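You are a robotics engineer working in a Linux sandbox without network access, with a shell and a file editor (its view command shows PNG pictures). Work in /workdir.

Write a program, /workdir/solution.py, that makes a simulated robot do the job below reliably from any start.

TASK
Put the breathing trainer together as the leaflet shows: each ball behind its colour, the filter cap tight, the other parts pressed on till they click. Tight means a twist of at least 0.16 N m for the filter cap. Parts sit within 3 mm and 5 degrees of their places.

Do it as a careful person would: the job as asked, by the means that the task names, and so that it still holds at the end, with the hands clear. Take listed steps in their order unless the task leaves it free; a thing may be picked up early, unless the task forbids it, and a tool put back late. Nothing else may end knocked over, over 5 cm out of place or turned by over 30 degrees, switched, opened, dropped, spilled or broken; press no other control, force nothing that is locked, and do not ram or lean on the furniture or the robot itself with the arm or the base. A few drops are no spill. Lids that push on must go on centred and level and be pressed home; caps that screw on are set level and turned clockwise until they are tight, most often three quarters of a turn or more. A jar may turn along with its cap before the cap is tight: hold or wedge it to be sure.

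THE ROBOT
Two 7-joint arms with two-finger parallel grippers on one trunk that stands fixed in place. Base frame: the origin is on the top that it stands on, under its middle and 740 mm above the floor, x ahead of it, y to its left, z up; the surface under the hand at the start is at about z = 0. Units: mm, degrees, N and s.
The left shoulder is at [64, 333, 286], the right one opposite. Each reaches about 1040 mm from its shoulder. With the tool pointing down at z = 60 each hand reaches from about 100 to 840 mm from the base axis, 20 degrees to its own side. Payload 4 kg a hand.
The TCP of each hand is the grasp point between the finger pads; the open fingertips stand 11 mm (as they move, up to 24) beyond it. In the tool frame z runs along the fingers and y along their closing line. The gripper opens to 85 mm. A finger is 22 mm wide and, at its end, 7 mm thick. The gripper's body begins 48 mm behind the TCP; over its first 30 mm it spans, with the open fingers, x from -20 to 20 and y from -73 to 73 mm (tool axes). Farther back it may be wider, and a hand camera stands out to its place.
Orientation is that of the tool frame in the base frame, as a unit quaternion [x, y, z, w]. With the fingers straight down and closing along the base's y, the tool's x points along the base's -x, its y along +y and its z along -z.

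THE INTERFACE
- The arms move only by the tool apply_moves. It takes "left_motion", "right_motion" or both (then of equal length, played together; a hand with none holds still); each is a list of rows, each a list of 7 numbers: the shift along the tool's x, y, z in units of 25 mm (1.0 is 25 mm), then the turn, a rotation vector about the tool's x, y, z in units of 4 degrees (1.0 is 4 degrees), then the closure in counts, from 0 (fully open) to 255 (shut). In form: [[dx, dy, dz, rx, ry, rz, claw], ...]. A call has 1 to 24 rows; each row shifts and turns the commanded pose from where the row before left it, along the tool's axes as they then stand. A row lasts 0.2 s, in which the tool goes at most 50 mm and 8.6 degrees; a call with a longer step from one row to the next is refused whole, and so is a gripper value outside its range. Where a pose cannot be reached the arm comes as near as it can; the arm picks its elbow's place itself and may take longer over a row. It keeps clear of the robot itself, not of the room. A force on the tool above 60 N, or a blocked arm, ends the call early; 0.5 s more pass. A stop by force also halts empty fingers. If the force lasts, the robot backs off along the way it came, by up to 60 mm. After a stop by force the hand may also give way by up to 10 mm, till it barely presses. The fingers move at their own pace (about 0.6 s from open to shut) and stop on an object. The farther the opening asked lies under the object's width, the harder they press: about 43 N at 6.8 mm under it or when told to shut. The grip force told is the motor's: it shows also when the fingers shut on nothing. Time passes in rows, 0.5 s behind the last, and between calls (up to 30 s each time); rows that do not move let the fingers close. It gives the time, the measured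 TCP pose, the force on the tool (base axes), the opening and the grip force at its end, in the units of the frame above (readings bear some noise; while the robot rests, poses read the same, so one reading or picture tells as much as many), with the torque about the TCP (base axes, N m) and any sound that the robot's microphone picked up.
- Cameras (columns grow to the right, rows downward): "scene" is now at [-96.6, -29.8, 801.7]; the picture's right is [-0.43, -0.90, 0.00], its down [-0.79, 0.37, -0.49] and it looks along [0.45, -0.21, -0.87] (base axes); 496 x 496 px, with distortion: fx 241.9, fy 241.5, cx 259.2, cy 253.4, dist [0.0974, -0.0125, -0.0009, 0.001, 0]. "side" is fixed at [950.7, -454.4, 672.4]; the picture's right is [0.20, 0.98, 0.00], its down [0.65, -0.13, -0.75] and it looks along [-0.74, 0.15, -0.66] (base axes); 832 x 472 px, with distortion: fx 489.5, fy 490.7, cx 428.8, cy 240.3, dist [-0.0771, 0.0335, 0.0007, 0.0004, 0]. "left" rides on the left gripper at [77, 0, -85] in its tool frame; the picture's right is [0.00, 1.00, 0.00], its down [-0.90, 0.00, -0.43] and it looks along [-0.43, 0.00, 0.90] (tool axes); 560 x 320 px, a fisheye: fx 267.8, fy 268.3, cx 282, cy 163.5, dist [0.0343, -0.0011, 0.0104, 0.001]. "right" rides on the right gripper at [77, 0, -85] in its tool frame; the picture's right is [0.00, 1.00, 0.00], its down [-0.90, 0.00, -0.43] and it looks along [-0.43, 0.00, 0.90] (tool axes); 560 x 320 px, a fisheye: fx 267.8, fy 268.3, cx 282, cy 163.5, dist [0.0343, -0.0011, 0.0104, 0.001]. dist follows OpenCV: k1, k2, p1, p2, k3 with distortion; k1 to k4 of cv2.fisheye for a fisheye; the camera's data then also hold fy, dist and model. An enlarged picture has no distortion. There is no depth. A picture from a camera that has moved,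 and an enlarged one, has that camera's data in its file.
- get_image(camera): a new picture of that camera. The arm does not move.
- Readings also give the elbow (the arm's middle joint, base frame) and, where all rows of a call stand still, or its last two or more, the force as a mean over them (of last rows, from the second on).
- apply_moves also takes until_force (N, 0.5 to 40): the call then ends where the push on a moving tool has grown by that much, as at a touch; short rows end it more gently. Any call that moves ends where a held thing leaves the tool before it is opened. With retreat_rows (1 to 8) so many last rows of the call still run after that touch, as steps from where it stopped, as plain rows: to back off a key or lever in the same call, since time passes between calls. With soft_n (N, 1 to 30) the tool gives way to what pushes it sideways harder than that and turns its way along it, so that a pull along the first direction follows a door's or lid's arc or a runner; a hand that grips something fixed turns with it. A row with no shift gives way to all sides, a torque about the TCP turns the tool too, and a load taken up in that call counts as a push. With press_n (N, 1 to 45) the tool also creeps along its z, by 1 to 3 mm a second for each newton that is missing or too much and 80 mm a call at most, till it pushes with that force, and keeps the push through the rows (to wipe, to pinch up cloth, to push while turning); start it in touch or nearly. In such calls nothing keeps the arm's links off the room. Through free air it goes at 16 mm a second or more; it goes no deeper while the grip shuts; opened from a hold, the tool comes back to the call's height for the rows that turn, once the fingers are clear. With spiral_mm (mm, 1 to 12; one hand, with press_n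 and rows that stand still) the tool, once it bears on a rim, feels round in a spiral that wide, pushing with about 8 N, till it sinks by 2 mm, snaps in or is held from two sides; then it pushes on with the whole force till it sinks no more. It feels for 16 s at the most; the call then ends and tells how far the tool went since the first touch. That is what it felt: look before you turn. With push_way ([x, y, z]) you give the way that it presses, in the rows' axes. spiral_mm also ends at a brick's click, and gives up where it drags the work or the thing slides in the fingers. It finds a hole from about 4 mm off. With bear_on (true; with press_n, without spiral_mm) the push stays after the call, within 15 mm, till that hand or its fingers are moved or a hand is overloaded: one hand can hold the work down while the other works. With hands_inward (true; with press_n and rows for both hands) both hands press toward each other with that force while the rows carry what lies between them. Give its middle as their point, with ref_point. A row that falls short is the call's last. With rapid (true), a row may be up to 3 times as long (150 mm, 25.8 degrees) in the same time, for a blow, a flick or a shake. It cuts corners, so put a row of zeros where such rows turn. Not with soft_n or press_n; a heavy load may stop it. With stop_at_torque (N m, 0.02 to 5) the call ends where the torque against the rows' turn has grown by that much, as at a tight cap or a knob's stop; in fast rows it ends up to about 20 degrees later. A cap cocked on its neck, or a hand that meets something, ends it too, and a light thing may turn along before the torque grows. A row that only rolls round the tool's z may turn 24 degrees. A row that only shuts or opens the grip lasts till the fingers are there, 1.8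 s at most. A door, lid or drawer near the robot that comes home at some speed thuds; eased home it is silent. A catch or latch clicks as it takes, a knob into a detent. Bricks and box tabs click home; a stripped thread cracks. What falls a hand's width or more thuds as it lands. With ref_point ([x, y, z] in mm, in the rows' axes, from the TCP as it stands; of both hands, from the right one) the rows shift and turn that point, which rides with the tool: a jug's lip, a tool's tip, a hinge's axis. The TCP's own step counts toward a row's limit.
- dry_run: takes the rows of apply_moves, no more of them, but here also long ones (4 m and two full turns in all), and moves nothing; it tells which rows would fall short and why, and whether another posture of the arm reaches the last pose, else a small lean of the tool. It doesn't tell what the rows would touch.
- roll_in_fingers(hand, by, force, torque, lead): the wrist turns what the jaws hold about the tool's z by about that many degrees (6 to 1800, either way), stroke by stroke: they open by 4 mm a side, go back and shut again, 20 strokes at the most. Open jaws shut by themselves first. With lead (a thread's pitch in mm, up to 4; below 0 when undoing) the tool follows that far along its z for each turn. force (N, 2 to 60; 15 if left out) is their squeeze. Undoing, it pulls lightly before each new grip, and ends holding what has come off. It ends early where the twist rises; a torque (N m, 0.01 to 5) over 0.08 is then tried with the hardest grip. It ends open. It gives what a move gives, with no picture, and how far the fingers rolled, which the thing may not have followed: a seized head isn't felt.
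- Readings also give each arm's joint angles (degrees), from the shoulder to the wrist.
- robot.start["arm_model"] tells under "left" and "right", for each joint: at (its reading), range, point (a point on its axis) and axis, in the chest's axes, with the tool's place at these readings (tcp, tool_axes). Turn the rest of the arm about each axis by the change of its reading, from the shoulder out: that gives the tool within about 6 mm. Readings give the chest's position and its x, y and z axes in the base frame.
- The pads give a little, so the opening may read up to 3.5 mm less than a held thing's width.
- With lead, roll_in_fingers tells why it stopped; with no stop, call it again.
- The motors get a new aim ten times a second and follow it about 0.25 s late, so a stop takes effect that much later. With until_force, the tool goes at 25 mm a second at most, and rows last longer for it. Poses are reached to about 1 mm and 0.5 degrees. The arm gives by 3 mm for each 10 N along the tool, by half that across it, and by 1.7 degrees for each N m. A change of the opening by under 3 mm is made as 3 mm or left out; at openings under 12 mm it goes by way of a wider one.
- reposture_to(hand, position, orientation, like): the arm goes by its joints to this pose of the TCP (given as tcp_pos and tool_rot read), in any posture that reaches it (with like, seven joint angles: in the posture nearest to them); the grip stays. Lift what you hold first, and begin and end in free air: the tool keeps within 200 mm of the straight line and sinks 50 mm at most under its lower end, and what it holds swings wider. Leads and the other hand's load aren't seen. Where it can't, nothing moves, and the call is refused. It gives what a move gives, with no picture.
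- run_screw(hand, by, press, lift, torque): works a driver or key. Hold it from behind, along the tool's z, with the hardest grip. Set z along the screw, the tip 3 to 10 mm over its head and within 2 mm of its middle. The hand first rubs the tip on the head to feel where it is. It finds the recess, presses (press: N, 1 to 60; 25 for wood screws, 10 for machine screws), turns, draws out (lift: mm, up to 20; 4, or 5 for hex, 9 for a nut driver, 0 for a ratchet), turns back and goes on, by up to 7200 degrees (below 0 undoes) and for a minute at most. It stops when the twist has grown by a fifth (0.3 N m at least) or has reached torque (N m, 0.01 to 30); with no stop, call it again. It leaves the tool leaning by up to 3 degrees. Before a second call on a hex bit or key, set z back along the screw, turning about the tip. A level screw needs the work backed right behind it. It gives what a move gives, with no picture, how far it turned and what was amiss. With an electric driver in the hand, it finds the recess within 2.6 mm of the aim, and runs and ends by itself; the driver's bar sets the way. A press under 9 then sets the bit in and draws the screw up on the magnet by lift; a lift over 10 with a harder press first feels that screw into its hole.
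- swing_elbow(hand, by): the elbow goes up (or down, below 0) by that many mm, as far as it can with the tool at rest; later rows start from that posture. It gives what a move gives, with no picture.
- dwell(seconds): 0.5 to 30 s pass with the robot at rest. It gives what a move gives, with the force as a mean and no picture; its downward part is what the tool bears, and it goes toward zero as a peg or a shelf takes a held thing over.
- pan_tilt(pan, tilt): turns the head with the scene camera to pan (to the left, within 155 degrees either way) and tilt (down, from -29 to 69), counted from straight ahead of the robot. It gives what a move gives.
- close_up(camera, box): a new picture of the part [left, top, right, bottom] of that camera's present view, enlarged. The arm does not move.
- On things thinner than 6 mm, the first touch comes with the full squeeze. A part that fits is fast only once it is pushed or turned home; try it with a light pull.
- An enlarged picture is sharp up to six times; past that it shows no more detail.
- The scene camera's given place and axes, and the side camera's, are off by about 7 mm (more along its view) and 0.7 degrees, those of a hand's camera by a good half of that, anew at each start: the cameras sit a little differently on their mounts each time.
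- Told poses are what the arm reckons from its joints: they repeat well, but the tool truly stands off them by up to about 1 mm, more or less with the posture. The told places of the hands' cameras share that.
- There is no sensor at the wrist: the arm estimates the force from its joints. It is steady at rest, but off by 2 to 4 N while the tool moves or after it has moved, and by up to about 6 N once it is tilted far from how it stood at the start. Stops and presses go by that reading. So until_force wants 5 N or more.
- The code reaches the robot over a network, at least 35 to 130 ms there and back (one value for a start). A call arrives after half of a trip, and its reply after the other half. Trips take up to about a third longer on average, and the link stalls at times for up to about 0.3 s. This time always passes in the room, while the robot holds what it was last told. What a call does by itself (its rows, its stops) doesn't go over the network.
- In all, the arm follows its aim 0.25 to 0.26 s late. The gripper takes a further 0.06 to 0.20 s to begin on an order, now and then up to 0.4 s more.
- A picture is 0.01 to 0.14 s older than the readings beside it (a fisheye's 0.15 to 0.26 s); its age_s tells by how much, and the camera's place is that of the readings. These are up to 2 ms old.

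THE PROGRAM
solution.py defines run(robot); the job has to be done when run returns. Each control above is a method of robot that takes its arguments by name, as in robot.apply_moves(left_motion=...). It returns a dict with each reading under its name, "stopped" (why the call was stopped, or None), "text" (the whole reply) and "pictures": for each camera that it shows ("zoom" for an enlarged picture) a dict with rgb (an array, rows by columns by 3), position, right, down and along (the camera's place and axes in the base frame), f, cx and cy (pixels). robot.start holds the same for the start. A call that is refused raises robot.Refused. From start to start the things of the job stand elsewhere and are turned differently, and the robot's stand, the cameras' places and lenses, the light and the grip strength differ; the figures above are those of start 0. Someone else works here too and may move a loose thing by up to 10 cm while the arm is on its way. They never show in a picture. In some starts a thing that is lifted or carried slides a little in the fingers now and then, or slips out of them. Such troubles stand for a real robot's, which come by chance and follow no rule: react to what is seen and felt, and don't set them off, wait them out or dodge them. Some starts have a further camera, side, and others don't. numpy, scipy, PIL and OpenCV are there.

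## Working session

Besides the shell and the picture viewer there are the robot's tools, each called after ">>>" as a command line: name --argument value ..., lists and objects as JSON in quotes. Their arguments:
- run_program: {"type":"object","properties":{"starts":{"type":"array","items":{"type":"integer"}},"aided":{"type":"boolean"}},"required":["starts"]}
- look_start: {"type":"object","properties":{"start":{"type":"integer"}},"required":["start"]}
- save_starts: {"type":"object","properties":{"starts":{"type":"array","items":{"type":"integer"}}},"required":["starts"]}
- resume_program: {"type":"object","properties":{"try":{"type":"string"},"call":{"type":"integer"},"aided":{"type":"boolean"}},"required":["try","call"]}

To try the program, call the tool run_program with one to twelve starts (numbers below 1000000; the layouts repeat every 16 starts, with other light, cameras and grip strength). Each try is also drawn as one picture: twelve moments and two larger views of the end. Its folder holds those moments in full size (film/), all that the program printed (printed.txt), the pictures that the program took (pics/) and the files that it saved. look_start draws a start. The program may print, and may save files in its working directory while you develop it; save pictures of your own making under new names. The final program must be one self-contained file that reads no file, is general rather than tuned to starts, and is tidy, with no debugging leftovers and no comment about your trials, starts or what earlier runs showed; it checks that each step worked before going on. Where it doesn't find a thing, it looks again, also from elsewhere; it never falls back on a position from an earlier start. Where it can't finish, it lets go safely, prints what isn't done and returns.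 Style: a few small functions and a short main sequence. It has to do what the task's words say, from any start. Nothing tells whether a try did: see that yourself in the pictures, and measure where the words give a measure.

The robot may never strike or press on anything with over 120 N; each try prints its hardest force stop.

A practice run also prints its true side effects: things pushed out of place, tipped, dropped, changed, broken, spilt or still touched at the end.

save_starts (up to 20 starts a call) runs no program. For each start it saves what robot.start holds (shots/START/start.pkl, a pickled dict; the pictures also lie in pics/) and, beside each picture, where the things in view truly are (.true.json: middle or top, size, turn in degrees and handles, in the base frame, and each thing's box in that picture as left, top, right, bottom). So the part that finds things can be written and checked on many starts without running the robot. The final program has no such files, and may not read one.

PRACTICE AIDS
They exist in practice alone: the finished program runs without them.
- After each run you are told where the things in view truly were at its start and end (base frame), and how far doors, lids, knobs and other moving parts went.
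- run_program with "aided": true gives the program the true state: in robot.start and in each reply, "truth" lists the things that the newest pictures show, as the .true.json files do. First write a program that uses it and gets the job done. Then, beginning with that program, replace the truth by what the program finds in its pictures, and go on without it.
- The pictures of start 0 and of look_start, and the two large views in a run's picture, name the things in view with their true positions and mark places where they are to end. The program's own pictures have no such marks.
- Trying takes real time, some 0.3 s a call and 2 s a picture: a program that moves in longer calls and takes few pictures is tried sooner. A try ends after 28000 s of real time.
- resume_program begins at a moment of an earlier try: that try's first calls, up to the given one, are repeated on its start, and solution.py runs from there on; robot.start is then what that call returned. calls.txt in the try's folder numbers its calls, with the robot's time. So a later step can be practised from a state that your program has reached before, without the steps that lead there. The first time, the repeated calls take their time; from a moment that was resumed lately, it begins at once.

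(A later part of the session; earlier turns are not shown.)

```bash
cd /workdir && cat geom.py see.py
```

```text
import numpy as np
import cv2
from scipy.ndimage import gaussian_filter1d
from scipy.spatial.transform import Rotation as Rot

UP = np.array([0., 0., 1.])


def flat(deg):
    a = np.radians(deg)
    return np.stack([np.cos(a), np.sin(a), 0 * a], -1)


def bearing(v):
    return np.degrees(np.arctan2(v[..., 1], v[..., 0]))


def wrap(deg):
    return (deg + 180) % 360 - 180


def norm(v):
    return np.linalg.norm(v, axis=-1)


def unit(v):
    return v / (norm(v)[..., None] + 1e-12)


def dot(a, b):
    return (a * b).sum(-1)


def turn(vector):
    return Rot.from_rotvec(vector, degrees=True).as_matrix()


def solid(z0, z1, r, x=0, y=0, hx=0, hy=0, soft=0):
    """An upright cylinder at (x, y), stretched to a box by hx and hy, its rims rounded by soft."""
    return x, y, z0, z1, r, hx, hy, soft


TUBE_X = {'red ball': -58, 'yellow ball': -16, 'green ball': 26}
SHAPES = {
    'base': [solid(0, 20, 6, hx=76.7, hy=46.7, soft=6), solid(20, 28.6, 6.5, 62, 26), solid(20, 34, 14.8, 58, -28), solid(34, 34, 11.7, 58, -28)]
    + [s for x in TUBE_X.values() for s in (solid(20, 28, 13.6, x, 26), solid(30.2, 30.2, 4.8, x, 26), solid(20.3, 20.3, 7.5, x, -1))],
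    'bridge': [solid(0, 22, 4, hx=74, hy=15, soft=3.5), solid(22.3, 22.3, 7.2, 62, 0)],
    'filter': [solid(1, 23.8, 11)],
    'filter cap': [solid(0, 26, 19.4), solid(26, 32, 16.1), solid(32, 43, 8), solid(44, 44, 5)],
    'tube': [solid(0, 105, 16), solid(104.9, 105, 14.3)],
    'pipe': [solid(0, 105, 9.5), solid(105, 105, 7)],
    'connector': [solid(0, 40, 11.5), solid(40, 49, 8), solid(50, 50, 5)],
    'mouthpiece': [solid(0, 21, 11.5), solid(21, 22, 14.1), solid(22, 34.5, 8.9), solid(34.5, 34.5, 6.4)],
    'dust cap': [solid(0, 15, 12)],
    'rest': [solid(0, 11, 4, hx=71, hy=18)],
    'leaflet': [solid(-1, 0, 2, 0, 148.5, hx=208, hy=146.5)],
    **{ball: [solid(.15, 24.85, 12.35, soft=12.35)] for ball in TUBE_X}}


TINTS = {  # brightness, blueness and greenness against the table; the least mistakable parts first
    'base': (0, 1, .06), 'leaflet': (.2, .25, 0), 'bridge': (0, 1.1, .07), 'filter cap': (-.14, .8, .27), 'dust cap': (-.05, -.95, .1),
    'red ball': (-.28, -.75, -.38), 'yellow ball': (-.1, -1, .48), 'green ball': (-.24, .4, .53), 'connector': (0, .55, 0),
    'pipe': (.14, .22, -.03), 'filter': (.25, .33, -.04), 'mouthpiece': (.12, .25, -.03), 'tube': (0, .13, 0)}
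WOOD = np.array([-.5, .07])
REST_Z = 9.4


def gap(P, shape):
    """Signed distance of points from a solid."""
    x, y, z0, z1, r, hx, hy, soft = shape
    side = np.hypot((np.abs(P[..., 0] - x) - hx).clip(0), (np.abs(P[..., 1] - y) - hy).clip(0)) - r + soft
    end = np.abs(P[..., 2] - (z0 + z1) / 2) - (z1 - z0) / 2 + soft
    return np.hypot(side.clip(0), end.clip(0)) + np.maximum(side, end).clip(None, 0) - soft


def outline(shape, eye, step):
    """Points on the edges that a solid shows to the eye, and the outward normals across the line of sight."""
    x, y, z0, z1, r, hx, hy, soft = shape
    out = flat(np.linspace(0, 360, int(6.3 * r / step) + 6, endpoint=False))
    rim = out * (r - soft)
    if hx:
        sides = [(h, h * [hx, hy, 0] + h * (r - soft) + np.abs(np.cross(UP, h)) * t)
                 for h, half in zip(flat(np.arange(0, 360, 90)), (hy, hx, hy, hx)) for t in np.arange(-half, half, step * 1.5)]
        out, rim = np.array(sides).transpose(1, 0, 2)
    edges = []
    for z, sign in ((z1 - soft, 1), (z0 + soft, -1))[:1 + (z1 > z0)]:
        P = rim + [x, y, z]
        N = unit(np.cross(eye - P, np.cross(out, UP)))
        shown = (N[:, 2] * sign >= 0) | (sign > soft)
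        P, N = (P + soft * N)[shown], N[shown]
        edges.append((P, unit(N - unit(eye - P) * dot(N, unit(eye - P))[:, None])))
    away = eye - [x, y, eye[2]]
    if not hx and not soft and norm(away) > r:
        z = np.arange(z0 + step / 2, z1, step)[:, None] * UP
        for h in flat(bearing(away) + np.degrees(np.arccos(r / norm(away))) * np.array([-1, 1])):
            edges.append((z + h * r + [x, y, 0], h + 0 * z))
    return [np.concatenate(e) for e in zip(*edges)]


class Thing:
    """A part with the place of its foot and its axes."""

    def __init__(self, name, p, yaw=0.):
        self.name, self.p, self.shapes = name, np.array(p, float), SHAPES[name]
        self.R = turn(UP * yaw) @ turn([63 * (name == 'leaflet'), 0, 0])

    def yaw(self):
        return bearing(self.R[:, 0])

    def local(self, P):
        return (P - self.p) @ self.R

    def at(self, P):
        return self.p + P @ self.R.T

    def gap(self, P):
        P = self.local(P)
        return np.min([gap(P, s) for s in self.shapes if s[3] > s[2]], 0)

    def hides(self, P, eye):
        P, eye, hidden = self.local(P), self.local(eye), np.zeros(len(P), bool)
        for s in [s for s in self.shapes if s[3] > s[2]]:
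            t = ((np.linspace(s[2], s[3], 12)[:, None] - P[:, 2]) / (eye[2] - P[:, 2])).clip(0, 1)
            hidden |= (gap(P + t[..., None] * (eye - P), s) < -.2).any(0)
        return hidden

    def edges(self, eye, step=1.5):
        """The edge points that the eye sees, their normals, and which of them are rims of holes and dots."""
        lines = [outline(s, self.local(eye), step) for s in self.shapes]
        P, N = (np.concatenate(e) for e in zip(*lines))
        marks = np.repeat([s[2] == s[3] for s in self.shapes], [len(line[0]) for line in lines])
        shown = ~self.hides(self.at(P), eye)
        return self.at(P[shown]), N[shown] @ self.R.T, marks[shown]
from geom import *


class View:
    """A picture as log brightness, blueness and greenness, with its camera."""

    def __init__(self, picture, tool=np.eye(3), mount=np.zeros(6)):
        self.tool, self.f, self.centre = tool, picture['f'], np.array([picture['cx'], picture['cy']])
        self.eye, self.axes = np.array(picture['position']), np.array([picture[k] for k in ('right', 'down', 'along')])
        self.remount(mount)
        log = np.log(np.asarray(picture['rgb'], np.float32) + 10)
        self.colours = cv2.GaussianBlur(log @ np.float32([[.17, -1, -.5], [.17, 0, 1], [.17, 1, -.5]]), (0, 0), .8)

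    def remount(self, by):
        self.eye = self.eye + self.tool @ by[:3]
        self.axes = self.axes @ turn(self.tool @ by[3:]).T

    def project(self, P):
        q = (P - self.eye) @ self.axes.T
        return q[..., :2] / q[..., 2:].clip(1) * self.f + self.centre

    def shows(self, P, margin=3):
        uv = self.project(P)
        return ((uv > margin) & (uv < np.array(self.colours.shape[1::-1]) - margin)).all(-1)

    def sample(self, P):
        uv = np.resize(self.project(P).astype(np.float32), (P.size // 900 + 1, 300, 2))
        return cv2.remap(self.colours, uv, None, cv2.INTER_LINEAR, borderMode=cv2.BORDER_REPLICATE).ravel()[:P.size].reshape(P.shape)

    def edges(self, things, others=(), step=1.5):
        P, N = (np.concatenate(e) for e in zip(*(thing.edges(self.eye, step)[:2] for thing in things)))
        shown = self.shows(P) & ~self.blocked(P, [*things, *others])
        return P[shown], N[shown]

    def blocked(self, P, things):
        return np.any([P[:, 2] > self.eye[2]] + [thing.hides(P, self.eye) for thing in things if thing.name != 'tube'], 0)

    def across(self, P, N, reach):
        """Offsets in mm across the edges, and how strongly the picture changes at each."""
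        pixel = norm(P.mean(0) - self.eye) / self.f
        offsets = np.arange(-reach, reach, pixel / 2)
        change = gaussian_filter1d(self.sample(P[:, None] + N[:, None] * offsets[:, None]), max(2, .3 / pixel), 1, 1)
        strength = norm(gaussian_filter1d(change, .8, 0)) * 10
        return offsets, (strength - .7 * gaussian_filter1d(strength, 8, 1)).clip(0)


def lever(P, N, centre):
    """How far edges move across themselves for a shift (mm) and a turn (degrees) about the centre."""
    return np.hstack([N, np.radians(np.cross(P - centre, N))])


def peaks(offsets, strength, near, width):
    """The offset of the edge that lies nearest to the expected one, and its weight."""
    i = (strength * np.exp(-((offsets - near[:, None]) / width) ** 2 / 2)).argmax(1)[:, None]
    i = (i + np.arange(-3, 4)).clip(0, len(offsets) - 1)
    w = np.take_along_axis(strength, i, 1) ** 4 + 1e-12
    found = dot(w, offsets[i]) / w.sum(1)
    return found, np.tanh(w.max(1) ** .25 / .06) / (1 + ((found - near) / width * 2) ** 2)


def solve(J, found, weight, spread):
    return np.linalg.solve(J.T @ (J * weight[:, None]) + np.diag(1 / spread ** 2), J.T @ (found * weight))


def align(view, things, others, free, reach, riders=()):
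    """Moves things as one onto their edges, by the motions in the rows of free; the first three are searched widely.
    Returns the share of edges found."""
    centre, total = things[0].p, np.zeros(len(free))
    for wide in (True, False):
        P, N = view.edges(things, others)
        if len(P) < 20:
            return 0
        offsets, strength = view.across(P, N, 1.5 * reach * wide + 3)
        J, amount = lever(P, N, centre) @ free.T, np.zeros(len(free))
        if wide:
            size = np.abs(J[:, :3]).max(0)
            tries = np.stack(np.meshgrid(*[np.arange(-n, n + 1) * .8 / s for s in size for n in [int(min(reach, 3 * s) / .8)]]), -1).reshape(-1, len(size))
            hits = np.tanh(gaussian_filter1d(strength, .4 / np.ptp(offsets[:2]), 1) / .06)[::2]
            at = ((tries @ J[::2, :3].T - offsets[0]) / np.ptp(offsets[:2])).round().astype(int).clip(0, len(offsets) - 1)
            amount[:3] = tries[hits[np.arange(len(hits)), at].mean(1).argmax()]
        for width in (1.6, 1.3, 1, 1, 1):
            found, weight = peaks(offsets, strength, J @ amount, width * max(.6, 3 * np.ptp(offsets[:2])))
            amount = solve(J, found + J @ total, weight, np.ones(len(free))) - total
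        total += amount
        centre = displace([*things, *riders], amount @ free, centre)
    return weight.mean()


def displace(things, by, centre):
    for thing in things:
        thing.p, thing.R = centre + by[:3] + turn(by[3:]) @ (thing.p - centre), turn(by[3:]) @ thing.R
    return centre + by[:3]


ON_TABLE = np.eye(6)[[0, 1, 5]]


def calibrate(views, base):
    """How the hand's camera sits off its told place, from views of the base from several sides."""
    mount = np.zeros(6)
    for reach in (15, 3, 2):
        rows, misfit = [], 0
        for view in views:
            seen = Thing('base', base.p, base.yaw())
            align(view, [seen], [], np.eye(6)[[0, 1, 5, 2]] * 5, reach)
            misfit = max(misfit, norm(seen.p - base.p))
            P, N = view.edges([seen])
            found, weight = peaks(*view.across(P, N, 3), np.zeros(len(P)), .6)
            J = -lever(P, N, view.eye) @ np.kron(np.eye(2), view.tool)
            rows.append((np.hstack([J, lever(P, N, base.p) @ ON_TABLE.T]), found + dot(P - base.at(seen.local(P)), N), weight))
        J, found, weight = map(np.concatenate, zip(*rows))
        by = solve(J, found, weight, np.array([3, 3, 3, .3, .3, .3, 9, 9, 9]))
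        mount += by[:6]
        displace([base], by[6:] @ ON_TABLE, base.p)
        for view in views:
            view.remount(by[:6])
    return mount, misfit


def off_colour(colours, name):
    """How far colours are from a part's; 1 is the limit."""
    tint = np.array(TINTS[name][1:])
    error = colours[..., 1:] - WOOD - tint
    return np.hypot(error @ unit(tint) / (.3 + .3 * norm(tint)), error @ unit(tint)[::-1].dot([[1, 0], [0, -1]]) / .2)


def contrasts(view, thing, shifts, step):
    """The outline and marks of a part, and for each of its shifts how well the picture changes across them, and the colours inside."""
    P, N, marks = thing.edges(view.eye, step * 1.5)
    use = marks | ~thing.hides(2 * (P + N * step * .6) - view.eye, view.eye)
    P, N, marks, tint = P[use], N[use], marks[use], np.array(TINTS[thing.name])
    inside, outside = (view.sample(shifts[:, None] + P + side * step * N) for side in (-.6, .6))
    hits = np.tanh(np.where(marks, norm(inside - outside) / .3, (inside - outside) @ tint / (tint @ tint) * 2))
    return P, N, marks, hits, inside


def likeness(view, thing, shifts, step):
    """How well the picture suits a part on every side and at its holes and dots, for each shift of the part."""
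    P, N, marks, hits, inside = contrasts(view, thing, shifts, step)
    hits = np.where(view.shows(shifts[:, None] + P), hits, .2)
    ahead = thing.yaw() if thing.shapes[0][5] else bearing(view.eye - thing.p)
    group = np.where(marks, 4, (bearing(N) - ahead + 45) % 360 // 90)
    sides = [hits[:, group == g].mean(1).clip(.03) for g in np.unique(group)]
    return np.exp(np.log(sides).mean(0) - off_colour(np.median(inside[:, ~marks], 1), thing.name) ** 4)


def confirmed(view, thing, others):
    """Whether a part shows where it is thought to be, as far as the others leave it in sight."""
    P, N, _, hits, _ = contrasts(view, thing, np.zeros((1, 3)), 2)
    shown = view.shows(P) & ~view.blocked(P + 2 * N, others) & ~view.blocked(P - 2 * N, others)
    return shown.sum() > 4 and hits[0, shown].mean() > .4


def candidates(view, name, near, radius, others=(), count=3):
    """The likeliest places of a part that stands within radius of near, each with its score."""
    _, _, _, top, _, length, _, _ = SHAPES[name][0]
    step = np.clip(length / 11, 3, 12)
    ticks = np.arange(-radius, radius + 1, step)
    grid = np.stack(np.meshgrid(near[0] + ticks, near[1] + ticks, REST_Z * (name in TUBE_X)), -1).reshape(-1, 3)
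    grid = grid[view.shows(grid)]
    if name != 'leaflet':
        grid = grid[off_colour(view.sample(grid + UP * top * .7), name) < 1.3]
        grid = grid[~view.blocked(grid + UP * top * .7, others) & np.all([thing.gap(grid + UP * 10) > 5 for thing in others], 0)]
    tiles, best = np.unique(grid // (view.eye[2] / 4), axis=0, return_inverse=True)[1].ravel(), np.zeros((len(grid), 2))
    for tile in np.unique(tiles):
        here = np.flatnonzero(tiles == tile)
        middle, swing = grid[here].mean(0), 60 if name == 'leaflet' else 180
        for yaw in np.arange(-swing, swing, np.degrees(step * 1.5 / length)) + bearing(middle - near) - 90 if length else [0]:
            thing = Thing(name, middle, yaw)
            if thing.local(view.eye)[2] < 100:
                continue
            score = likeness(view, thing, grid[here] - thing.p, step)
            better = score > best[here, 0]
            best[here[better]] = np.c_[score, yaw + 0 * score][better]
    found = []
    while len(found) < count and len(grid) and best[:, 0].max() > .2:
        i = best[:, 0].argmax()
        thing = Thing(name, grid[i], best[i, 1])
        align(view, [thing], others, ON_TABLE[:2 + (length > 0)] * 5, step + 1)
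        found.append((best[i, 0] if name == 'leaflet' else likeness(view, thing, np.zeros((1, 3)), step * .7)[0], thing))
        best[norm(grid - grid[i]) < 5 * step] = 0
    return sorted(found, key=lambda f: -f[0])


def spot(view, name, near, radius, others=(), least=None):
    """The part of that name in the view, or None. Pale parts and the bridge are easily mistaken, so they need a higher score."""
    least = least or (.45 if name in ('base', 'leaflet', 'filter cap', 'dust cap', *TUBE_X) else .66)
    found = candidates(view, name, near, radius, others)
    return found[0][1] if found and found[0][0] > least else None
```

```bash
cd /workdir && cat arm.py job.py
```

```text
# ---------------------------------------------------------------- the arm

SHOULDER = {'left': np.array([60., 330., 286.]), 'right': np.array([60., -330., 286.])}
UPPER_ARM, FOREARM, WRIST = 420.8, 314.3, 309.5
CAMERA = np.array([77., 0., -85.])
CAMERA_AXES = np.array([[0, 1, 0], [-.903, 0, -.43], [-.43, 0, .903]])


def tool_axes(heading, lean):
    """The tool pointing down with its camera toward the heading, its wrist leaning that way too."""
    h, a = flat(heading + 0. * lean), np.radians(lean + 0. * heading)[..., None]
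    x, z = np.cos(a) * h - np.sin(a) * UP, -np.sin(a) * h - np.cos(a) * UP
    return np.stack([x, np.cross(z, x), z], -1)


def tip_length(width):
    return np.sqrt(57.15 ** 2 - (width / 2 - 4.9) ** 2) - 32.8


def finger_balls(width):
    """The fingers as balls (x, y, z, radius) in the tool's frame."""
    w, tip = width / 2, tip_length(width)
    balls = [(x, w + 3.5, tip - d, 3.6) for x in (-7.5, 0, 7.5) for d in (3.6, 10, 17)]
    balls += [(x, w + 6, tip - d, 6.5) for x in (-5, 5) for d in (24, 32)] + [(0, w + 12, tip - 45, 15), (0, w / 2 + 33, -42, 16)]
    return np.vstack([balls, np.multiply(balls, [1, -1, 1, 1])])


BODY_BALLS = np.array(
    [(x, side * y, z, r) for side in (-1, 1) for x, y, z, r in ((0, 53, -64, 20), (0, 22, -68, 20), (60, 25, -155, 26))]
    + [(0, 0, -68, 20), (78, 0, -93, 26), (-47, 0, -85, 22), (-47, 0, -105, 22), (0, 0, -112, 42), (0, 0, -140, 42)]
    + [(0, 0, z, 48) for z in (-180, -220, -265, -310)])


def rod_gap(P, a, b, radius):
    t = (dot(P - a, b - a) / dot(b - a, b - a)).clip(0, 1)
    return norm(P - a - t[..., None] * (b - a)) - radius


def robot_gap(P):
    """The distance of points from the robot's shoulders and its camera pole."""
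    fixed = [solid(0, 335, 50, *s[:2]) for s in SHOULDER.values()] + [solid(0, 70, 55), solid(0, 130, 5, hx=70, hy=25)]
    return np.min([gap(P, s) for s in fixed] + [rod_gap(P, UP * 120, np.array([-170, 0, 700]), 35)], 0)


class Hand:
    name = 'hand'

    def __init__(self, robot, side):
        self.robot, self.side, self.shoulder = robot, side, SHOULDER[side]
        self.claw, self.clicks, self.load = 0, 0, None
        self.note(robot.start)

    def note(self, reply):
        self.p, self.R = np.array(reply[self.side + '_tcp_pos']), Rot.from_quat(reply[self.side + '_tool_rot']).as_matrix()
        self.width, self.stopped = reply[self.side + '_width'], reply['stopped']
        heard = ' '.join(line for line in reply['text'].splitlines() if line.startswith('heard'))
        self.clicks += heard.count('snap') - heard.count('pop')

    def move(self, p, R=None, step=45., **how):
        """Moves through one pose or several."""
        rows, p0, R0 = [], self.p, self.R
        for p1, R1 in zip(np.reshape(p, (-1, 3)), np.reshape(self.R if R is None else R, (-1, 3, 3))):
            w = Rot.from_matrix(R0.T @ R1).as_rotvec(degrees=True)
            n = int(max(norm(p1 - p0) / step, norm(w) / 8.5)) + 1
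            rows += [[*((p1 - p0) @ R0 @ turn(w * i / n) / n / 25), *(w / n / 4), self.claw] for i in range(n)]
            p0, R0 = p1, R1
        self.send(rows, **how)

    def send(self, rows, **how):
        for i in range(0, len(rows), 24):
            self.note(self.robot.apply_moves(**{self.side + '_motion': np.array(rows[i:i + 24]).tolist()}, **how))
            if self.stopped:
                break

    def still(self, rows=1, **how):
        self.send([[0, 0, 0, 0, 0, 0, self.claw]] * rows, **how)

    def pushing(self, force):
        return dict(press_n=force, push_way=(-UP @ self.R).tolist())

    def grip(self, width):
        self.claw = int(np.clip(255 * (1 - width / 85), 0, 255))
        self.still(2)

    def hides(self, P, eye):
        balls = finger_balls(self.width)
        centres = self.p + balls[:, :3] @ self.R.T - eye
        along = centres @ unit(P - eye).T
        return ((norm(centres)[:, None] ** 2 - along ** 2 < (balls[:, 3:] + .5) ** 2) & (along < norm(P - eye))).any(0)

    def joint_room(self, p, R):
        """How far poses are from the arm's limits with its elbow up, and where the elbow is."""
        wrist = p - WRIST * R[..., 2]
        reach, way = norm(wrist - self.shoulder), unit(wrist - self.shoulder)
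        along = ((UPPER_ARM ** 2 - FOREARM ** 2 + reach ** 2) / (2 * reach)).clip(-UPPER_ARM, UPPER_ARM)[..., None]
        elbow = self.shoulder + way * along + unit(UP - way * way[..., 2:]) * np.sqrt(UPPER_ARM ** 2 - along ** 2)
        fore = unit(wrist - elbow)
        bend = np.degrees(np.arccos(dot(fore, R[..., 2]).clip(-1, 1)))
        roll = np.degrees(np.abs(np.arctan2(dot(fore, R[..., 1]), dot(fore, R[..., 0]))))
        inward = np.degrees(np.arcsin(dot(np.cross(fore, R[..., 2]), unit(np.cross(UP, way))).clip(-1, 1)))
        return np.min([reach - 246, 725 - reach, 2 * (114 - bend), 2 * (inward - 5), 168 - roll], 0), elbow

    def cost(self, p, R, width, things):
        """Grows as poses near the arm's limits, the robot, the table or the things; up to about 10 is safe."""
        balls = np.vstack([finger_balls(width), BODY_BALLS])
        P, radius = p[..., None, :] + np.einsum('...ij,kj->...ki', R, balls[:, :3]), balls[:, 3]
        room, elbow = self.joint_room(p, R)
        own = np.minimum(robot_gap(P), rod_gap(P, self.shoulder, elbow[..., None, :], 48)) - radius
        rest = np.min([thing.gap(P) - radius for thing in things] + [(P[..., 2] - radius) * 10 + 20], 0)
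        return 10 * np.exp([-room / 8, (8 - own.min(-1)) / 6, (3 - rest.min(-1)) / 3]).sum(0)

    def polar(self, p, R):
        """A pose as the wrist's bearing and distance from the shoulder, the height, the wrist's roll and the lean."""
        wrist, heading = p - WRIST * R[:, 2] - self.shoulder, bearing(R[:, 1]) + 90
        lean = np.degrees(np.arcsin(-R[:, 2] @ flat(heading)))
        return np.array([bearing(wrist), norm(wrist[:2]), p[2], wrap(heading - bearing(wrist)), lean])

    def arc(self, a, b):
        """Poses from one polar pose to another."""
        n = int(max(np.abs(b - a) * [(a[1] + b[1]) / 4500, 1 / 40, 1 / 40, 0, 1 / 7]) + abs((b - a)[[0, 3]].sum()) / 7.5) + 2
        q = np.linspace(a, b, n)
        R = tool_axes(q[:, 0] + q[:, 3], q[:, 4])
        p = self.shoulder + flat(q[:, 0]) * q[:, 1:2] + WRIST * R[..., 2]
        return np.c_[p[:, :2], q[:, 2]], R

    def travel(self, p, R, floor, things):
        """Goes up, round the shoulder at the lowest safe height from floor on, and down to the pose."""
        paths = [self.arc(*(self.polar(q + UP * max(0, height - q[2]), axes) for q, axes in ((self.p, self.R), (p, R))))
                 for height in floor + np.arange(0, 250, 50)]
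        way, turns = paths[np.argmin([self.cost(*path, self.width, things).max() + i for i, path in enumerate(paths)])]
        self.move(np.vstack([way, p]), np.vstack([turns, R[None]]))

    def park(self):
        start = self.polar(self.p + UP * 120, self.R)
        self.move(*self.arc(start, np.array([np.clip(start[0], -30, 30), 290, 500, *start[3:]])))


# ---------------------------------------------------------------- the job

GRIPS = {  # width, height of the fingertips over the foot, how far the part slides on, opening to press on its top
    'filter': (22, 13, 10, 0), 'filter cap': (39, 9, 22, 0), 'tube': (32, 75, 10, 23), 'pipe': (19, 75, 10, 0),
    'bridge': (38, 10, 8, 0), 'connector': (23, 22, 12, 0), 'mouthpiece': (18, 24, 10, 0), 'dust cap': (24, 3, 12, 0),
    **{ball: (25, 5, 0, 0) for ball in TUBE_X}}
STEPS = [  # the leaflet's order, with the place on the base where each part's foot is brought
    ('filter', (58, -28, 24)), ('filter cap', (58, -28, 26)),
    *[('tube', (x, 26, 20)) for x in TUBE_X.values()], *[(ball, (x, 26, 122)) for ball, x in TUBE_X.items()],
    ('pipe', (62, 26, 20)), ('bridge', (0, 26, 117)),
    ('connector', (58, -28, 52)), ('mouthpiece', (58, -28, 92)), ('dust cap', (58, -28, 114))]
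THREAD_TURN, THREAD_DEPTH = 1080, 6


class Stuck(Exception):
    pass


def grasp_point(foot, R, name):
    width, tips = GRIPS[name][:2]
    return foot + UP * (tips + 11 * np.abs(R[..., 2, 0]) - 8 * R[..., 2, 2])[..., None] - R[..., 2] * (tip_length(width) - 8)


class Job:
    def __init__(self, robot):
        self.robot, self.hand, self.mount = robot, None, np.zeros(6)
        self.base, self.built, self.loose = None, [], []

    def things(self, but=None):
        return [thing for thing in [self.base, *self.built, *self.loose] if thing is not but]

    # Looking

    def look_round(self):
        """Finds the base and the leaflet with the head, and gives the job to the nearer hand."""
        camera = self.robot.start['pictures']['scene']
        box = [int(c + side * .6 * camera['f']) for side in (-1, 1) for c in (camera['cx'], camera['cy'])]
        for pan in (None, -25, 25, 0, -55, 55):
            if pan is not None:
                self.robot.pan_tilt(pan=pan, tilt=52)
            view = View(self.robot.close_up(camera='scene', box=box)['pictures']['zoom'])
            self.base = self.base or spot(view, 'base', np.array([300, 0, 0]), 700)
            leaflet = self.base and spot(view, 'leaflet', self.base.p, 450)
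            if leaflet:
                self.loose.append(leaflet)
                break
        if not self.base:
            raise Stuck('I cannot see the base')
        sides = ['left', 'right'][::1 if self.base.p[1] > 0 else -1]
        self.hand = Hand(self.robot, sides[0])
        Hand(self.robot, sides[1]).park()

    def look(self, at, size):
        """An enlarged picture from the hand's camera, size mm wide at that point."""
        hand = self.hand
        hand.still()
        camera = self.robot.start['pictures'][hand.side]
        ray, limit = CAMERA_AXES @ ((at - hand.p) @ hand.R - CAMERA), np.array(camera['rgb'].shape[1::-1])
        middle = [camera['cx'], camera['cy']] + camera['f'] * np.arctan2(norm(ray[:2]), ray[2]) * unit(ray[:2])
        box = middle.clip(20, limit - 20) + np.array([[-1], [1]]) * camera['f'] * np.arctan(size / 2 / norm(ray))
        reply = self.robot.close_up(camera=hand.side, box=box.clip(0, limit).astype(int).ravel().tolist())
        return View(reply['pictures']['zoom'], hand.R, self.mount)

    def view_of(self, at, distance, size, side, lean, floor):
        """Takes the camera to that distance from a point, about side degrees round from straight beyond it, and looks."""
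        hand = self.hand
        headings, leans = np.meshgrid(np.arange(0, 360, 15.), np.arange(-46, 30, 5.))
        R = tool_axes(headings, leans)
        ray = R @ [-.27, 0, .963]
        p = at - ray * distance - R @ CAMERA
        sight = at - ray[..., None, :] * np.linspace(40, distance, 10)[:, None]
        cost = hand.cost(p, R, 85, self.things()) + (floor - p[..., 2]).clip(0) + (60 - robot_gap(sight).min(-1)).clip(0) / 10
        cost += (wrap(headings - bearing(at - hand.shoulder) - side) / 40) ** 2 + ((leans - lean) / 8) ** 2
        best = np.unravel_index(cost.argmin(), cost.shape)
        self.travel(p[best], R[best], max(floor, 190))
        return self.look(at, size)

    def travel(self, p, R, floor=190):
        hand = self.hand
        hand.travel(p, R, max(floor, 165 + norm(hand.load[0])) if hand.load else floor, self.things())

    def calibrate(self):
        for _ in range(3):
            views = []
            for distance, side, lean in ((420, -90, -15), (240, -100, 0), (240, 0, 0), (240, 100, 0), (420, 90, -15)):
                view = self.view_of(self.base.p + UP * 20, distance, 230, side, lean, 135)
                seen = spot(view, 'base', self.base.p, 40)
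                if seen:
                    views.append(view)
                    self.base = seen
                else:
                    self.find_base()
            if len(views) > 3:
                mount, misfit = calibrate(views, self.base)
                if misfit < 2.5:
                    self.mount = mount
                    return
        raise Stuck('I cannot get a steady view of the base')

    def sweep(self, near=None):
        """Views of the table: round a point first, then all round the shoulder, from two sides in turn."""
        shoulder = self.hand.shoulder * [1, 1, 0]
        inward = -np.sign(shoulder[1])
        spots = [(shoulder + r * flat(inward * angle), side * inward) for r, angle, side in (
            (220, 110, -30), (250, 60, 30), (240, 0, 0), (230, -55, 0), (420, -38, 90), (470, -8, -90), (380, 75, 90), (420, 30, -110))]
        spots += [(at + 40 * flat(100. * i), side + (70 if side <= 0 else -150)) for i, (at, side) in enumerate(spots)]
        if near is not None:
            spots = [(near, 0), (near, 90)] + sorted(spots, key=lambda s: norm(s[0] - near))
        for at, side in spots:
            yield self.view_of(at * [1, 1, 0] + UP * 30, 460, 400, side, 10, 290)

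    def search(self, names, near=None):
        names = sorted(names, key=list(TINTS).index)
        for view in self.sweep(near):
            for name in list(names):
                part = spot(view, name, view.eye, 600, self.things())
                if part:
                    self.loose.append(part)
                    names.remove(name)
            if not names:
                return
        raise Stuck('I cannot find the ' + ' and the '.join(names))

    def find_base(self):
        for view in self.sweep(self.base.p):
            seen = spot(view, 'base', view.eye, 600, self.loose)
            if seen:
                displace([self.base, *self.built], np.r_[seen.p - self.base.p, UP * wrap(seen.yaw() - self.base.yaw())], self.base.p)
                return
        raise Stuck('I cannot find the base')

    def follow_base(self, view, in_front):
        """Brings the base's place up to date and tells how far it moved; if it is not in the view, looks for it."""
        was, shown = self.base.p, [self.base] + [part for part in self.built if part.name not in TUBE_X]
        hidden = [part for part in self.built if part.name in TUBE_X]
        align(view, shown, in_front, np.vstack([ON_TABLE * 5, np.eye(6)[2] * .3]), 8, hidden)
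        if confirmed(view, self.base, self.built + in_front):
            return norm(self.base.p - was)
        self.find_base()
        return np.inf

    def survey(self):
        self.search([name for name, _ in STEPS])
        balls = np.array([part.p for part in self.loose if part.name in TUBE_X])
        self.loose.append(Thing('rest', balls.mean(0) * [1, 1, 0], bearing(balls[0] - balls[1])))

    # Handling

    def plan(self, part, seat):
        """The tool's axes for taking a part and for setting it on, with one lean for both so that it stays upright."""
        hand, width, things = self.hand, GRIPS[part.name][0], self.things(but=part)
        leans, keyed = np.arange(-35, 36, 5.)[:, None], part.name == 'bridge'
        headings = part.yaw() + np.arange(0, 360, 180 if keyed else 10)
        axes = [tool_axes(headings + by, leans) for by in (0, self.base.yaw() - part.yaw())]
        take, put = (hand.cost(grasp_point(foot, R, part.name), R, width + 14, things)
                     for foot, R in zip((part.p, self.base.at(seat)), axes))
        cost = take[:, :, None] + put[:, None] + ((leans / 10) ** 2 * (1 + (leans < 0)))[..., None] + keyed * 1e6 * (1 - np.eye(len(headings)))
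        lean, i, j = np.unravel_index(cost.argmin(), cost.shape)
        return axes[0][lean, i], axes[1][lean, j]

    def resight(self, part, radius):
        """Looks at a part below the hand and tells whether it is where it was thought to be."""
        height = part.shapes[0][3]
        view = self.look(part.p + UP * height / 2, 200 if part.name == 'bridge' else 130)
        seen = spot(view, part.name, part.p, radius, self.things(but=part), .45)
        if not seen:
            self.loose.remove(part)
            return False
        self.loose[self.loose.index(part)] = seen
        return norm(seen.p - part.p) < 2.5

    def pick(self, name, seat):
        """Takes a part once it stands still, and returns it with the tool's axes for setting it on."""
        hand, width, last = self.hand, GRIPS[name][0], self.base.p
        for _ in range(12):
            if not self.nearest(name, last):
                self.search([name], last)
            part = self.nearest(name, last)
            last, (R, R_seat) = part.p, self.plan(part, seat)
            hand.claw = int(255 - 3 * (width + 16))
            self.travel(grasp_point(part.p, R, name) + UP * 70, R)
            if not self.resight(part, 60):
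                continue
            part = self.nearest(name, last)
            hand.move(grasp_point(part.p, R, name) + UP * 35, R)
            hand.move(grasp_point(part.p, R, name), R, until_force=15)
            if not hand.stopped and self.between_fingers(part):
                hand.grip(width - 8)
                if -4 < hand.width - width < 2:
                    self.loose.remove(part)
                    part.p = part.p - hand.R[:, 1] * dot(part.p - hand.p, hand.R[:, 1])
                    hand.load = (part.p - hand.p) @ hand.R, hand.R.T @ part.R
                    return part, R_seat
                hand.grip(width + 16)
            hand.move(hand.p + UP * 70)
        raise Stuck('I cannot get hold of the ' + name)

    def nearest(self, name, to):
        return min([part for part in self.loose if part.name == name], key=lambda part: norm(part.p - to), default=None)

    def between_fingers(self, part):
        was, view = part.p, self.look(part.p + UP * part.shapes[0][3] / 2, 200 if part.name == 'bridge' else 110)
        align(view, [part], [self.hand], ON_TABLE[:2 + (part.name == 'bridge')] * 5, 6)
        return norm(part.p - was) < 2.5 and confirmed(view, part, [self.hand])

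    def holding(self, part):
        """Whether the part is still in the fingers; if so it is placed where they carry it."""
        hand = self.hand
        part.p, part.R = hand.p + hand.R @ hand.load[0], hand.R @ hand.load[1]
        return hand.width > GRIPS[part.name][0] - 5

    def aim(self, part, seat, R):
        """Brings the held part over its seat, looks at both, and returns the pose that seats it; None if it fell."""
        hand, over = self.hand, UP * (GRIPS[part.name][2] + 30)
        for _ in range(8):
            p, R = self.seating(part, seat, R)
            if norm((p - hand.p)[:2]) > 10 or norm(R - hand.R).max() > .2:
                self.travel(p + over, R)
            else:
                hand.move(p + over, R)
            view = self.look(self.base.at(seat) / 2 + self.base.p / 2 + UP * 10, 230)
            if not self.holding(part):
                return None
            was = part.p
            align(view, [part], [hand], np.vstack([np.eye(6)[:3] * 3, np.r_[0, 0, 0, hand.R[:, 1] * 2]]), 8)
            hand.load = (part.p - hand.p) @ hand.R, hand.R.T @ part.R
            if self.follow_base(view, [hand, part]) < 3 and norm(part.p - was) < 3 and norm(hand.p - p - over) < 5:
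                return self.seating(part, seat, R)
        raise Stuck('I cannot line up the ' + part.name)

    def seating(self, part, seat, R):
        """The tool's pose near the axes R at which the held part sits upright in its seat."""
        offset, axes = self.hand.load
        tilt = np.degrees(np.cross(R @ axes[:, 2], UP))
        R = turn(tilt * (norm(tilt) > 2.5 and part.name not in TUBE_X)) @ R
        if part.name == 'bridge':
            R = turn(UP * wrap(self.base.yaw() - bearing(R @ axes[:, 0]))) @ R
        return self.base.at(seat) - R @ offset, R

    def set_on(self, part, seat, R):
        """Slides the held part onto its seat with a light push and returns the hand's height when home; None if it fell."""
        hand, entry = self.hand, GRIPS[part.name][2]
        for attempt in range(4):
            pose = self.aim(part, seat, R)
            if not pose:
                return None
            p, R = pose
            hand.move(p + UP * (entry + 3 * (entry > 0)), R, step=20)
            if entry:
                hand.still(8 + entry // 2, **hand.pushing(12), **({'spiral_mm': 4} if attempt else {}))
            if not self.holding(part):
                return None
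            if hand.p[2] - p[2] < max(entry * .7, 2):
                return p[2]
        raise Stuck(f'the {part.name} does not go on')

    def release(self):
        hand = self.hand
        hand.load = None
        hand.grip(hand.width + 13)
        hand.move(hand.p + UP * 45)

    def press(self, home, forces, clicks):
        """Pushes harder and harder, until the part clicks or the hand sinks past its home height."""
        hand = self.hand
        for force in forces:
            if hand.clicks > clicks or hand.p[2] < home - 3:
                break
            hand.still(4, **hand.pushing(force))

    def press_top(self, part, clicks):
        """Presses a part home with the fingertips on its top."""
        hand, opening = self.hand, GRIPS[part.name][3]
        headings, leans = np.meshgrid(part.yaw() + np.arange(0, 360, 10.), np.arange(0, 31, 3.))
        R = tool_axes(headings, leans)
        top = part.p + UP * max(shape[3] for shape in part.shapes)
        p = top - R[..., 2] * tip_length(opening) - R[..., 0] * leans[..., None].clip(0, 9) + UP * 6
        best = np.unravel_index((hand.cost(p, R, opening, self.things(but=part)) + (leans / 2) ** 2).argmin(), leans.shape)
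        hand.grip(opening)
        self.travel(p[best], R[best])
        hand.still(6, **hand.pushing(15))
        self.press(top[2] + tip_length(opening) - 8, (30, 40, 45, 45), clicks)
        if hand.clicks <= clicks:
            hand.move(hand.p - UP * 3, step=1)
        hand.move(hand.p + UP * 45)

    def stroke(self, foot):
        """The longest clockwise turn of the hand round the filter cap that takes little lean."""
        hand, best = self.hand, (np.inf, None)
        things = [thing for thing in self.things() if thing.name not in ('filter', 'filter cap')]
        for lean in np.arange(0, 33, 4.):
            R = tool_axes(bearing(foot - hand.shoulder) + np.arange(160, -161, -8.), lean)
            free = hand.cost(grasp_point(foot, R, 'filter cap'), R, 54, things) < 12
            run = max((run[free[run]] for run in np.split(np.arange(len(R)), np.flatnonzero(~free))), key=len)
            if len(run) > 3:
                best = min(best, (THREAD_TURN / 8 / (len(run) - 1) + (lean / 10) ** 2, R[run]), key=lambda b: b[0])
        if best[1] is None:
            raise Stuck('there is no room to turn the filter cap')
        return best[1]

    def tighten(self, cap, seat):
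        """Turns the cap on, stroke by stroke, pressing the base to the table, until the twist stops it twice."""
        hand, turned, R = self.hand, 0, self.stroke(cap.p)
        foot = lambda: self.base.at(seat - UP * THREAD_DEPTH * min(turned / THREAD_TURN, 1))
        while turned < THREAD_TURN + 400:
            yaw = self.base.yaw()
            hand.grip(53)
            self.travel(grasp_point(foot(), R[0], cap.name) + UP * 40, R[0], 90)
            cap.p = foot()
            if self.follow_base(self.look(self.base.p + UP * 20, 230), [hand]) > 4:
                R = self.stroke(foot())
                continue
            turned += wrap(self.base.yaw() - yaw)
            hand.move(grasp_point(foot(), R[0], cap.name), R[0], step=20)
            hand.grip(31)
            hand.still(3, **hand.pushing(20))
            done, stops = 0, []
            while done < len(R) * 8 - 16 and len(stops) < 8:
                rest = R[int(done / 8 + 1.5):]
                P = grasp_point(foot(), rest, cap.name)
                hand.move(np.c_[P[:, :2], hand.p[2] + 0 * P[:, 2]], rest, **hand.pushing(20), stop_at_torque=.3)
                done = (bearing(R[0, :, 1]) - bearing(hand.R[:, 1]) + 20) % 360 - 20
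                if not hand.stopped:
                    break
                stops.append(done)
                if len(stops) > 1 and stops[-1] - stops[-2] < 25 and turned + done > THREAD_TURN - 150:
                    cap.p = self.base.at(seat - UP * THREAD_DEPTH)
                    return
            if done < 10:
                break
            turned += done
        raise Stuck('the filter cap does not get tight')

    def ball_inside(self, ball):
        """Looks straight down the ball's tube."""
        ball.p = ball.p * [1, 1, 0] + UP * 30
        view = self.view_of(ball.p, 290, 100, 0, -16, 190)
        return off_colour(np.median(view.sample(ball.p + UP * 15 + 6 * flat(np.arange(0, 360, 20))), 0), ball.name) < 1.3

    def fit(self, name, seat):
        """Does one step of the leaflet."""
        hand, seat = self.hand, np.array(seat, float)
        for _ in range(4):
            part, R = self.pick(name, seat)
            clicks = hand.clicks
            home = self.set_on(part, seat, R)
            if home is not None:
                part = Thing(name, self.base.at(seat), self.base.yaw())
                self.built.append(part)
                if self.fasten(part, seat, home, clicks):
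                    return
                self.built.remove(part)
            hand.load = None
            self.search([name], hand.p)
        raise Stuck(f'the {name} keeps falling')

    def fasten(self, part, seat, home, clicks):
        """Makes fast a part that the hand holds on its seat, lets it go and tells whether it stayed there."""
        hand = self.hand
        if part.name in TUBE_X:
            self.release()
            return self.ball_inside(part)
        if part.name == 'filter':
            self.press(home + 4, (16, 22, 28), clicks)
        elif part.name == 'filter cap':
            self.release()
            self.tighten(part, seat)
        else:
            self.press(home, (18, 26, 35, 45), clicks)
        self.release()
        for _ in range(3):
            if part.name.startswith('filter') or hand.clicks > clicks:
                return True
            self.press_top(part, clicks)
        raise Stuck(f'the {part.name} does not click')

    def finish(self):
        """Sets down whatever is still held and takes the hand clear."""
        hand = self.hand
        if hand and hand.load:
            self.release()
        if hand:
            hand.move(hand.p + UP * max(0, 260 - hand.p[2]))


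def run(robot):
    job, left = Job(robot), list(STEPS)
    try:
        job.look_round()
        job.calibrate()
        job.survey()
        while left:
            job.fit(*left[0])
            left.pop(0)
    except (Stuck, robot.Refused) as why:
        print(f'Stopped: {why}. Not done: ' + ', '.join(name for name, _ in left))
    job.finish()
```

```bash
cd /workdir && cat dev.py build.sh data.py mont.py
```

```text
# ---- development logging
import re as _re, time as _time, json as _json, traceback as _tb, pickle as _pk
np.set_printoptions(precision=1, suppress=True, linewidth=200)
_L = {}
def _log(*a):
    print(*a, file=_L['f'], flush=True)
_NAME = {'trainer base': 'base', 'top bridge': 'bridge', 'air filter': 'filter', 'clear tube': 'tube', 'air pipe': 'pipe', 'ribbed connector': 'connector'}
def _err(t):
    T = [u for u in _L.get('truth') or [] if _NAME.get(u['name'], u['name']) == t.name]
    if not T: return ''
    c = t.at(UP * max(s[3] for s in t.shapes) / 2); u = min(T, key=lambda u: norm(c - u['centre']))
    return f"err{c - u['centre']} tilt{u['tilt']}"
class _Robot:
    def __init__(s, r): s.r, s.start, s.Refused, s.n = r, r.start, r.Refused, 0
    def __getattr__(s, k):
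        def call(**a):
            r = getattr(s.r, k)(**a); s.n += 1
            if k == 'close_up':
                _L['truth'] = r.get('truth'); j = _L['job']; h = j.hand
                _L['meta'].append(dict(tag=_L.get('tag'), truth=r.get('truth'), p=h and h.p.tolist(), R=h and h.R.tolist(), w=h and h.width, mount=j.mount.tolist(), n=s.n))
                _json.dump(_L['meta'], open('meta.json', 'w'))
            if k == 'apply_moves':
                side = 'left' if 'left_motion' in a else 'right'
                extra = [l[:150] for l in r['text'].split('\n') if l and not _re.match(r'(t:|left_|right_|chest|head)', l)]
                how = {k: v for k, v in a.items() if k not in (side + '_motion', 'push_way')}
                if how or extra:
                    _log(f"      #{s.n} t{r['t']}", np.array(r[side + '_tcp_pos']), 'w', r[side + '_width'], r[side + '_grasp_force'], 'F', np.array(r[side + '_ft_force']), 'Tz', r[side + '_ft_torque'][2], *[f'{k}={v}' for k, v in how.items()], *extra)
            return r
        return call
def _wrap(owner, name, show):
    old = owner[name] if isinstance(owner, dict) else getattr(owner, name)
    def new(*a, **k):
        out = old(*a, **k); m = show(out, *a)
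        if m: _log(m)
        return out
    owner.__setitem__(name, new) if isinstance(owner, dict) else setattr(owner, name, new)
def _lean(R): return f'H{wrap(bearing(R[:, 1]) + 90):.0f} L{np.degrees(np.arcsin(-R[:, 2] @ flat(bearing(R[:, 1]) + 90))):.0f}'
_wrap(globals(), 'candidates', lambda o, v, n, *a: o and o[0][0] > .3 and f"    #{_L['r'].n} cand {n} {o[0][0]:.2f} {o[0][1].p} {o[0][1].yaw():.0f} {_err(o[0][1])}")
_wrap(globals(), 'calibrate', lambda o, *a: f'  mount {o[0].round(2).tolist()} misfit {o[1]:.1f}')
def _conf(o, view, t, others):
    P, N, _, hits, _ = contrasts(view, t, np.zeros((1, 3)), 2); shown = view.shows(P) & ~view.blocked(P + 2 * N, others) & ~view.blocked(P - 2 * N, others)
    return f"    #{_L['r'].n} conf {t.name} {hits[0, shown].mean() if shown.any() else 0:.2f} n{shown.sum()} {t.p} {t.yaw():.1f} {_err(t)}"
_wrap(globals(), 'confirmed', _conf)
_align = align
def align(view, things, *a):
    t = things[0]; p = t.p; q = _align(view, things, *a); h = _L['job'].hand
    if h and h.load and t.name != 'base' and len(a[1]) == 4:
        fw = np.cross(h.R[:, 1], UP); d = t.p - p
        _log(f'    inhand {t.name} q{q:.2f} fwd {d @ fw:.1f} side {d @ h.R[:, 1]:.1f} z {d[2]:.1f} pitch {np.degrees(t.R[:, 2] @ fw):.1f} {_err(t)}')
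    return q
_wrap(Job, 'plan', lambda o, j, part, seat: f'  plan {part.name} {_lean(o[0])} -> {_lean(o[1])} cost {j.hand.cost(grasp_point(part.p, o[0], part.name), o[0], GRIPS[part.name][0] + 14, j.things(but=part)):.1f}')
_wrap(Job, 'stroke', lambda o, *a: f'  stroke {_lean(o[0])} span {8 * len(o) - 8}')
_wrap(Job, 'aim', lambda o, *a: f'  aim {o and o[0]}')
_wrap(Job, 'ball_inside', lambda o, *a: f'  ball inside {o}')
_wrap(Job, 'press_top', lambda o, *a: '  PRESS_TOP')
_wrap(Hand, 'travel', lambda o, h, p, R, *a: norm(h.p - p) > 3 and f'  TRAVEL MISS {h.p} {p} {_lean(R)}')
_fit = Job.fit
def _f(j, name, seat):
    _L['tag'] = name; _log(f"== {name} #{_L['r'].n} cpu {_time.process_time():.0f}"); _fit(j, name, seat)
Job.fit = _f
_init = Job.__init__
def _i(j, r): _init(j, r); _L['job'] = j
Job.__init__ = _i
_run = run
def run(robot):
    _L.update(f=open('log.txt', 'w'), meta=[], r=_Robot(robot), tag='start')
    try: _run(_L['r'])
    except Exception: _log(_tb.format_exc()); print(_tb.format_exc()[-600:])
    _log('END clicks', _L['job'].hand.clicks, 'cpu', _time.process_time()); print('clicks', _L['job'].hand.clicks)
(cat geom.py; sed 1d see.py; cat arm.py job.py) > core.py
if [ "$1" = final ]; then cp core.py solution.py; else cat core.py dev.py > solution.py; fi
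python -c "import solution" && wc -l core.py
import json,glob,numpy as np,cv2,pickle
def load(run):
    M=json.load(open(f'runs/{run}/meta.json')); F=sorted(glob.glob(f'runs/{run}/pics/*_zoom.png'),key=lambda f:int(f.split('/')[-1].split('_')[0]))
    out=[]
    for m,f in zip(M,F):
        c=json.load(open(f[:-4]+'.json')); c['rgb']=cv2.imread(f)[...,::-1].copy(); m['pic']=c; m['file']=f; out.append(m)
    return out
RUNS=['012_start%d'%i for i in (1,3,4,6,10,13)]
NAME={'trainer base':'base','top bridge':'bridge','air filter':'filter','clear tube':'tube','air pipe':'pipe','ribbed connector':'connector'}
from geom import *
def things(T):
    out=[]
    for t in T:
        n=NAME.get(t['name'],t['name'])
        if n not in SHAPES: continue
        z=t['foot_top_z'][0]
        if 'ball' in n and z<15: z=9.4
        if n=='bridge' and z>50: z=t['foot_top_z'][1]-22
        out.append(Thing(n,np.array([*t['centre'][:2],z])-(n=='leaflet')*97*flat(t['yaw']+90),t['yaw']))
    return out
def draw(im,view,P,col=(0,255,255)):
    for u in view.project(P): cv2.circle(im,tuple(np.round(u*8).astype(int)),6,col,-1,cv2.LINE_AA,3)
def sheet(ims,cols,size=None,name='/tmp/m.png'):
    if size: ims=[cv2.resize(i,(size,size),interpolation=cv2.INTER_AREA) for i in ims]
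    ims=ims+[ims[0]*0]*(-len(ims)%cols)
    cv2.imwrite(name,np.vstack([np.hstack(ims[i:i+cols]) for i in range(0,len(ims),cols)]))
import cv2,glob,sys,numpy as np
# mont.py out cols size files...
cols=int(sys.argv[1]);S=int(sys.argv[2]);fs=sys.argv[3:]
I=[]
for f in fs:
    m=cv2.imread(f);k=S/max(m.shape[:2]);m=cv2.resize(m,None,fx=k,fy=k,interpolation=cv2.INTER_AREA if k<1 else cv2.INTER_CUBIC)
    cv2.putText(m,f.split('/')[-1][:-4][:22],(3,14),0,.5,(0,255,255),1);I.append(m)
H=max(m.shape[0] for m in I);W=max(m.shape[1] for m in I)
o=np.zeros((H*((len(I)+cols-1)//cols),W*cols,3),np.uint8)
for i,m in enumerate(I):o[i//cols*H:i//cols*H+m.shape[0],i%cols*W:i%cols*W+m.shape[1]]=m
cv2.imwrite('/tmp/m.png',o)
```

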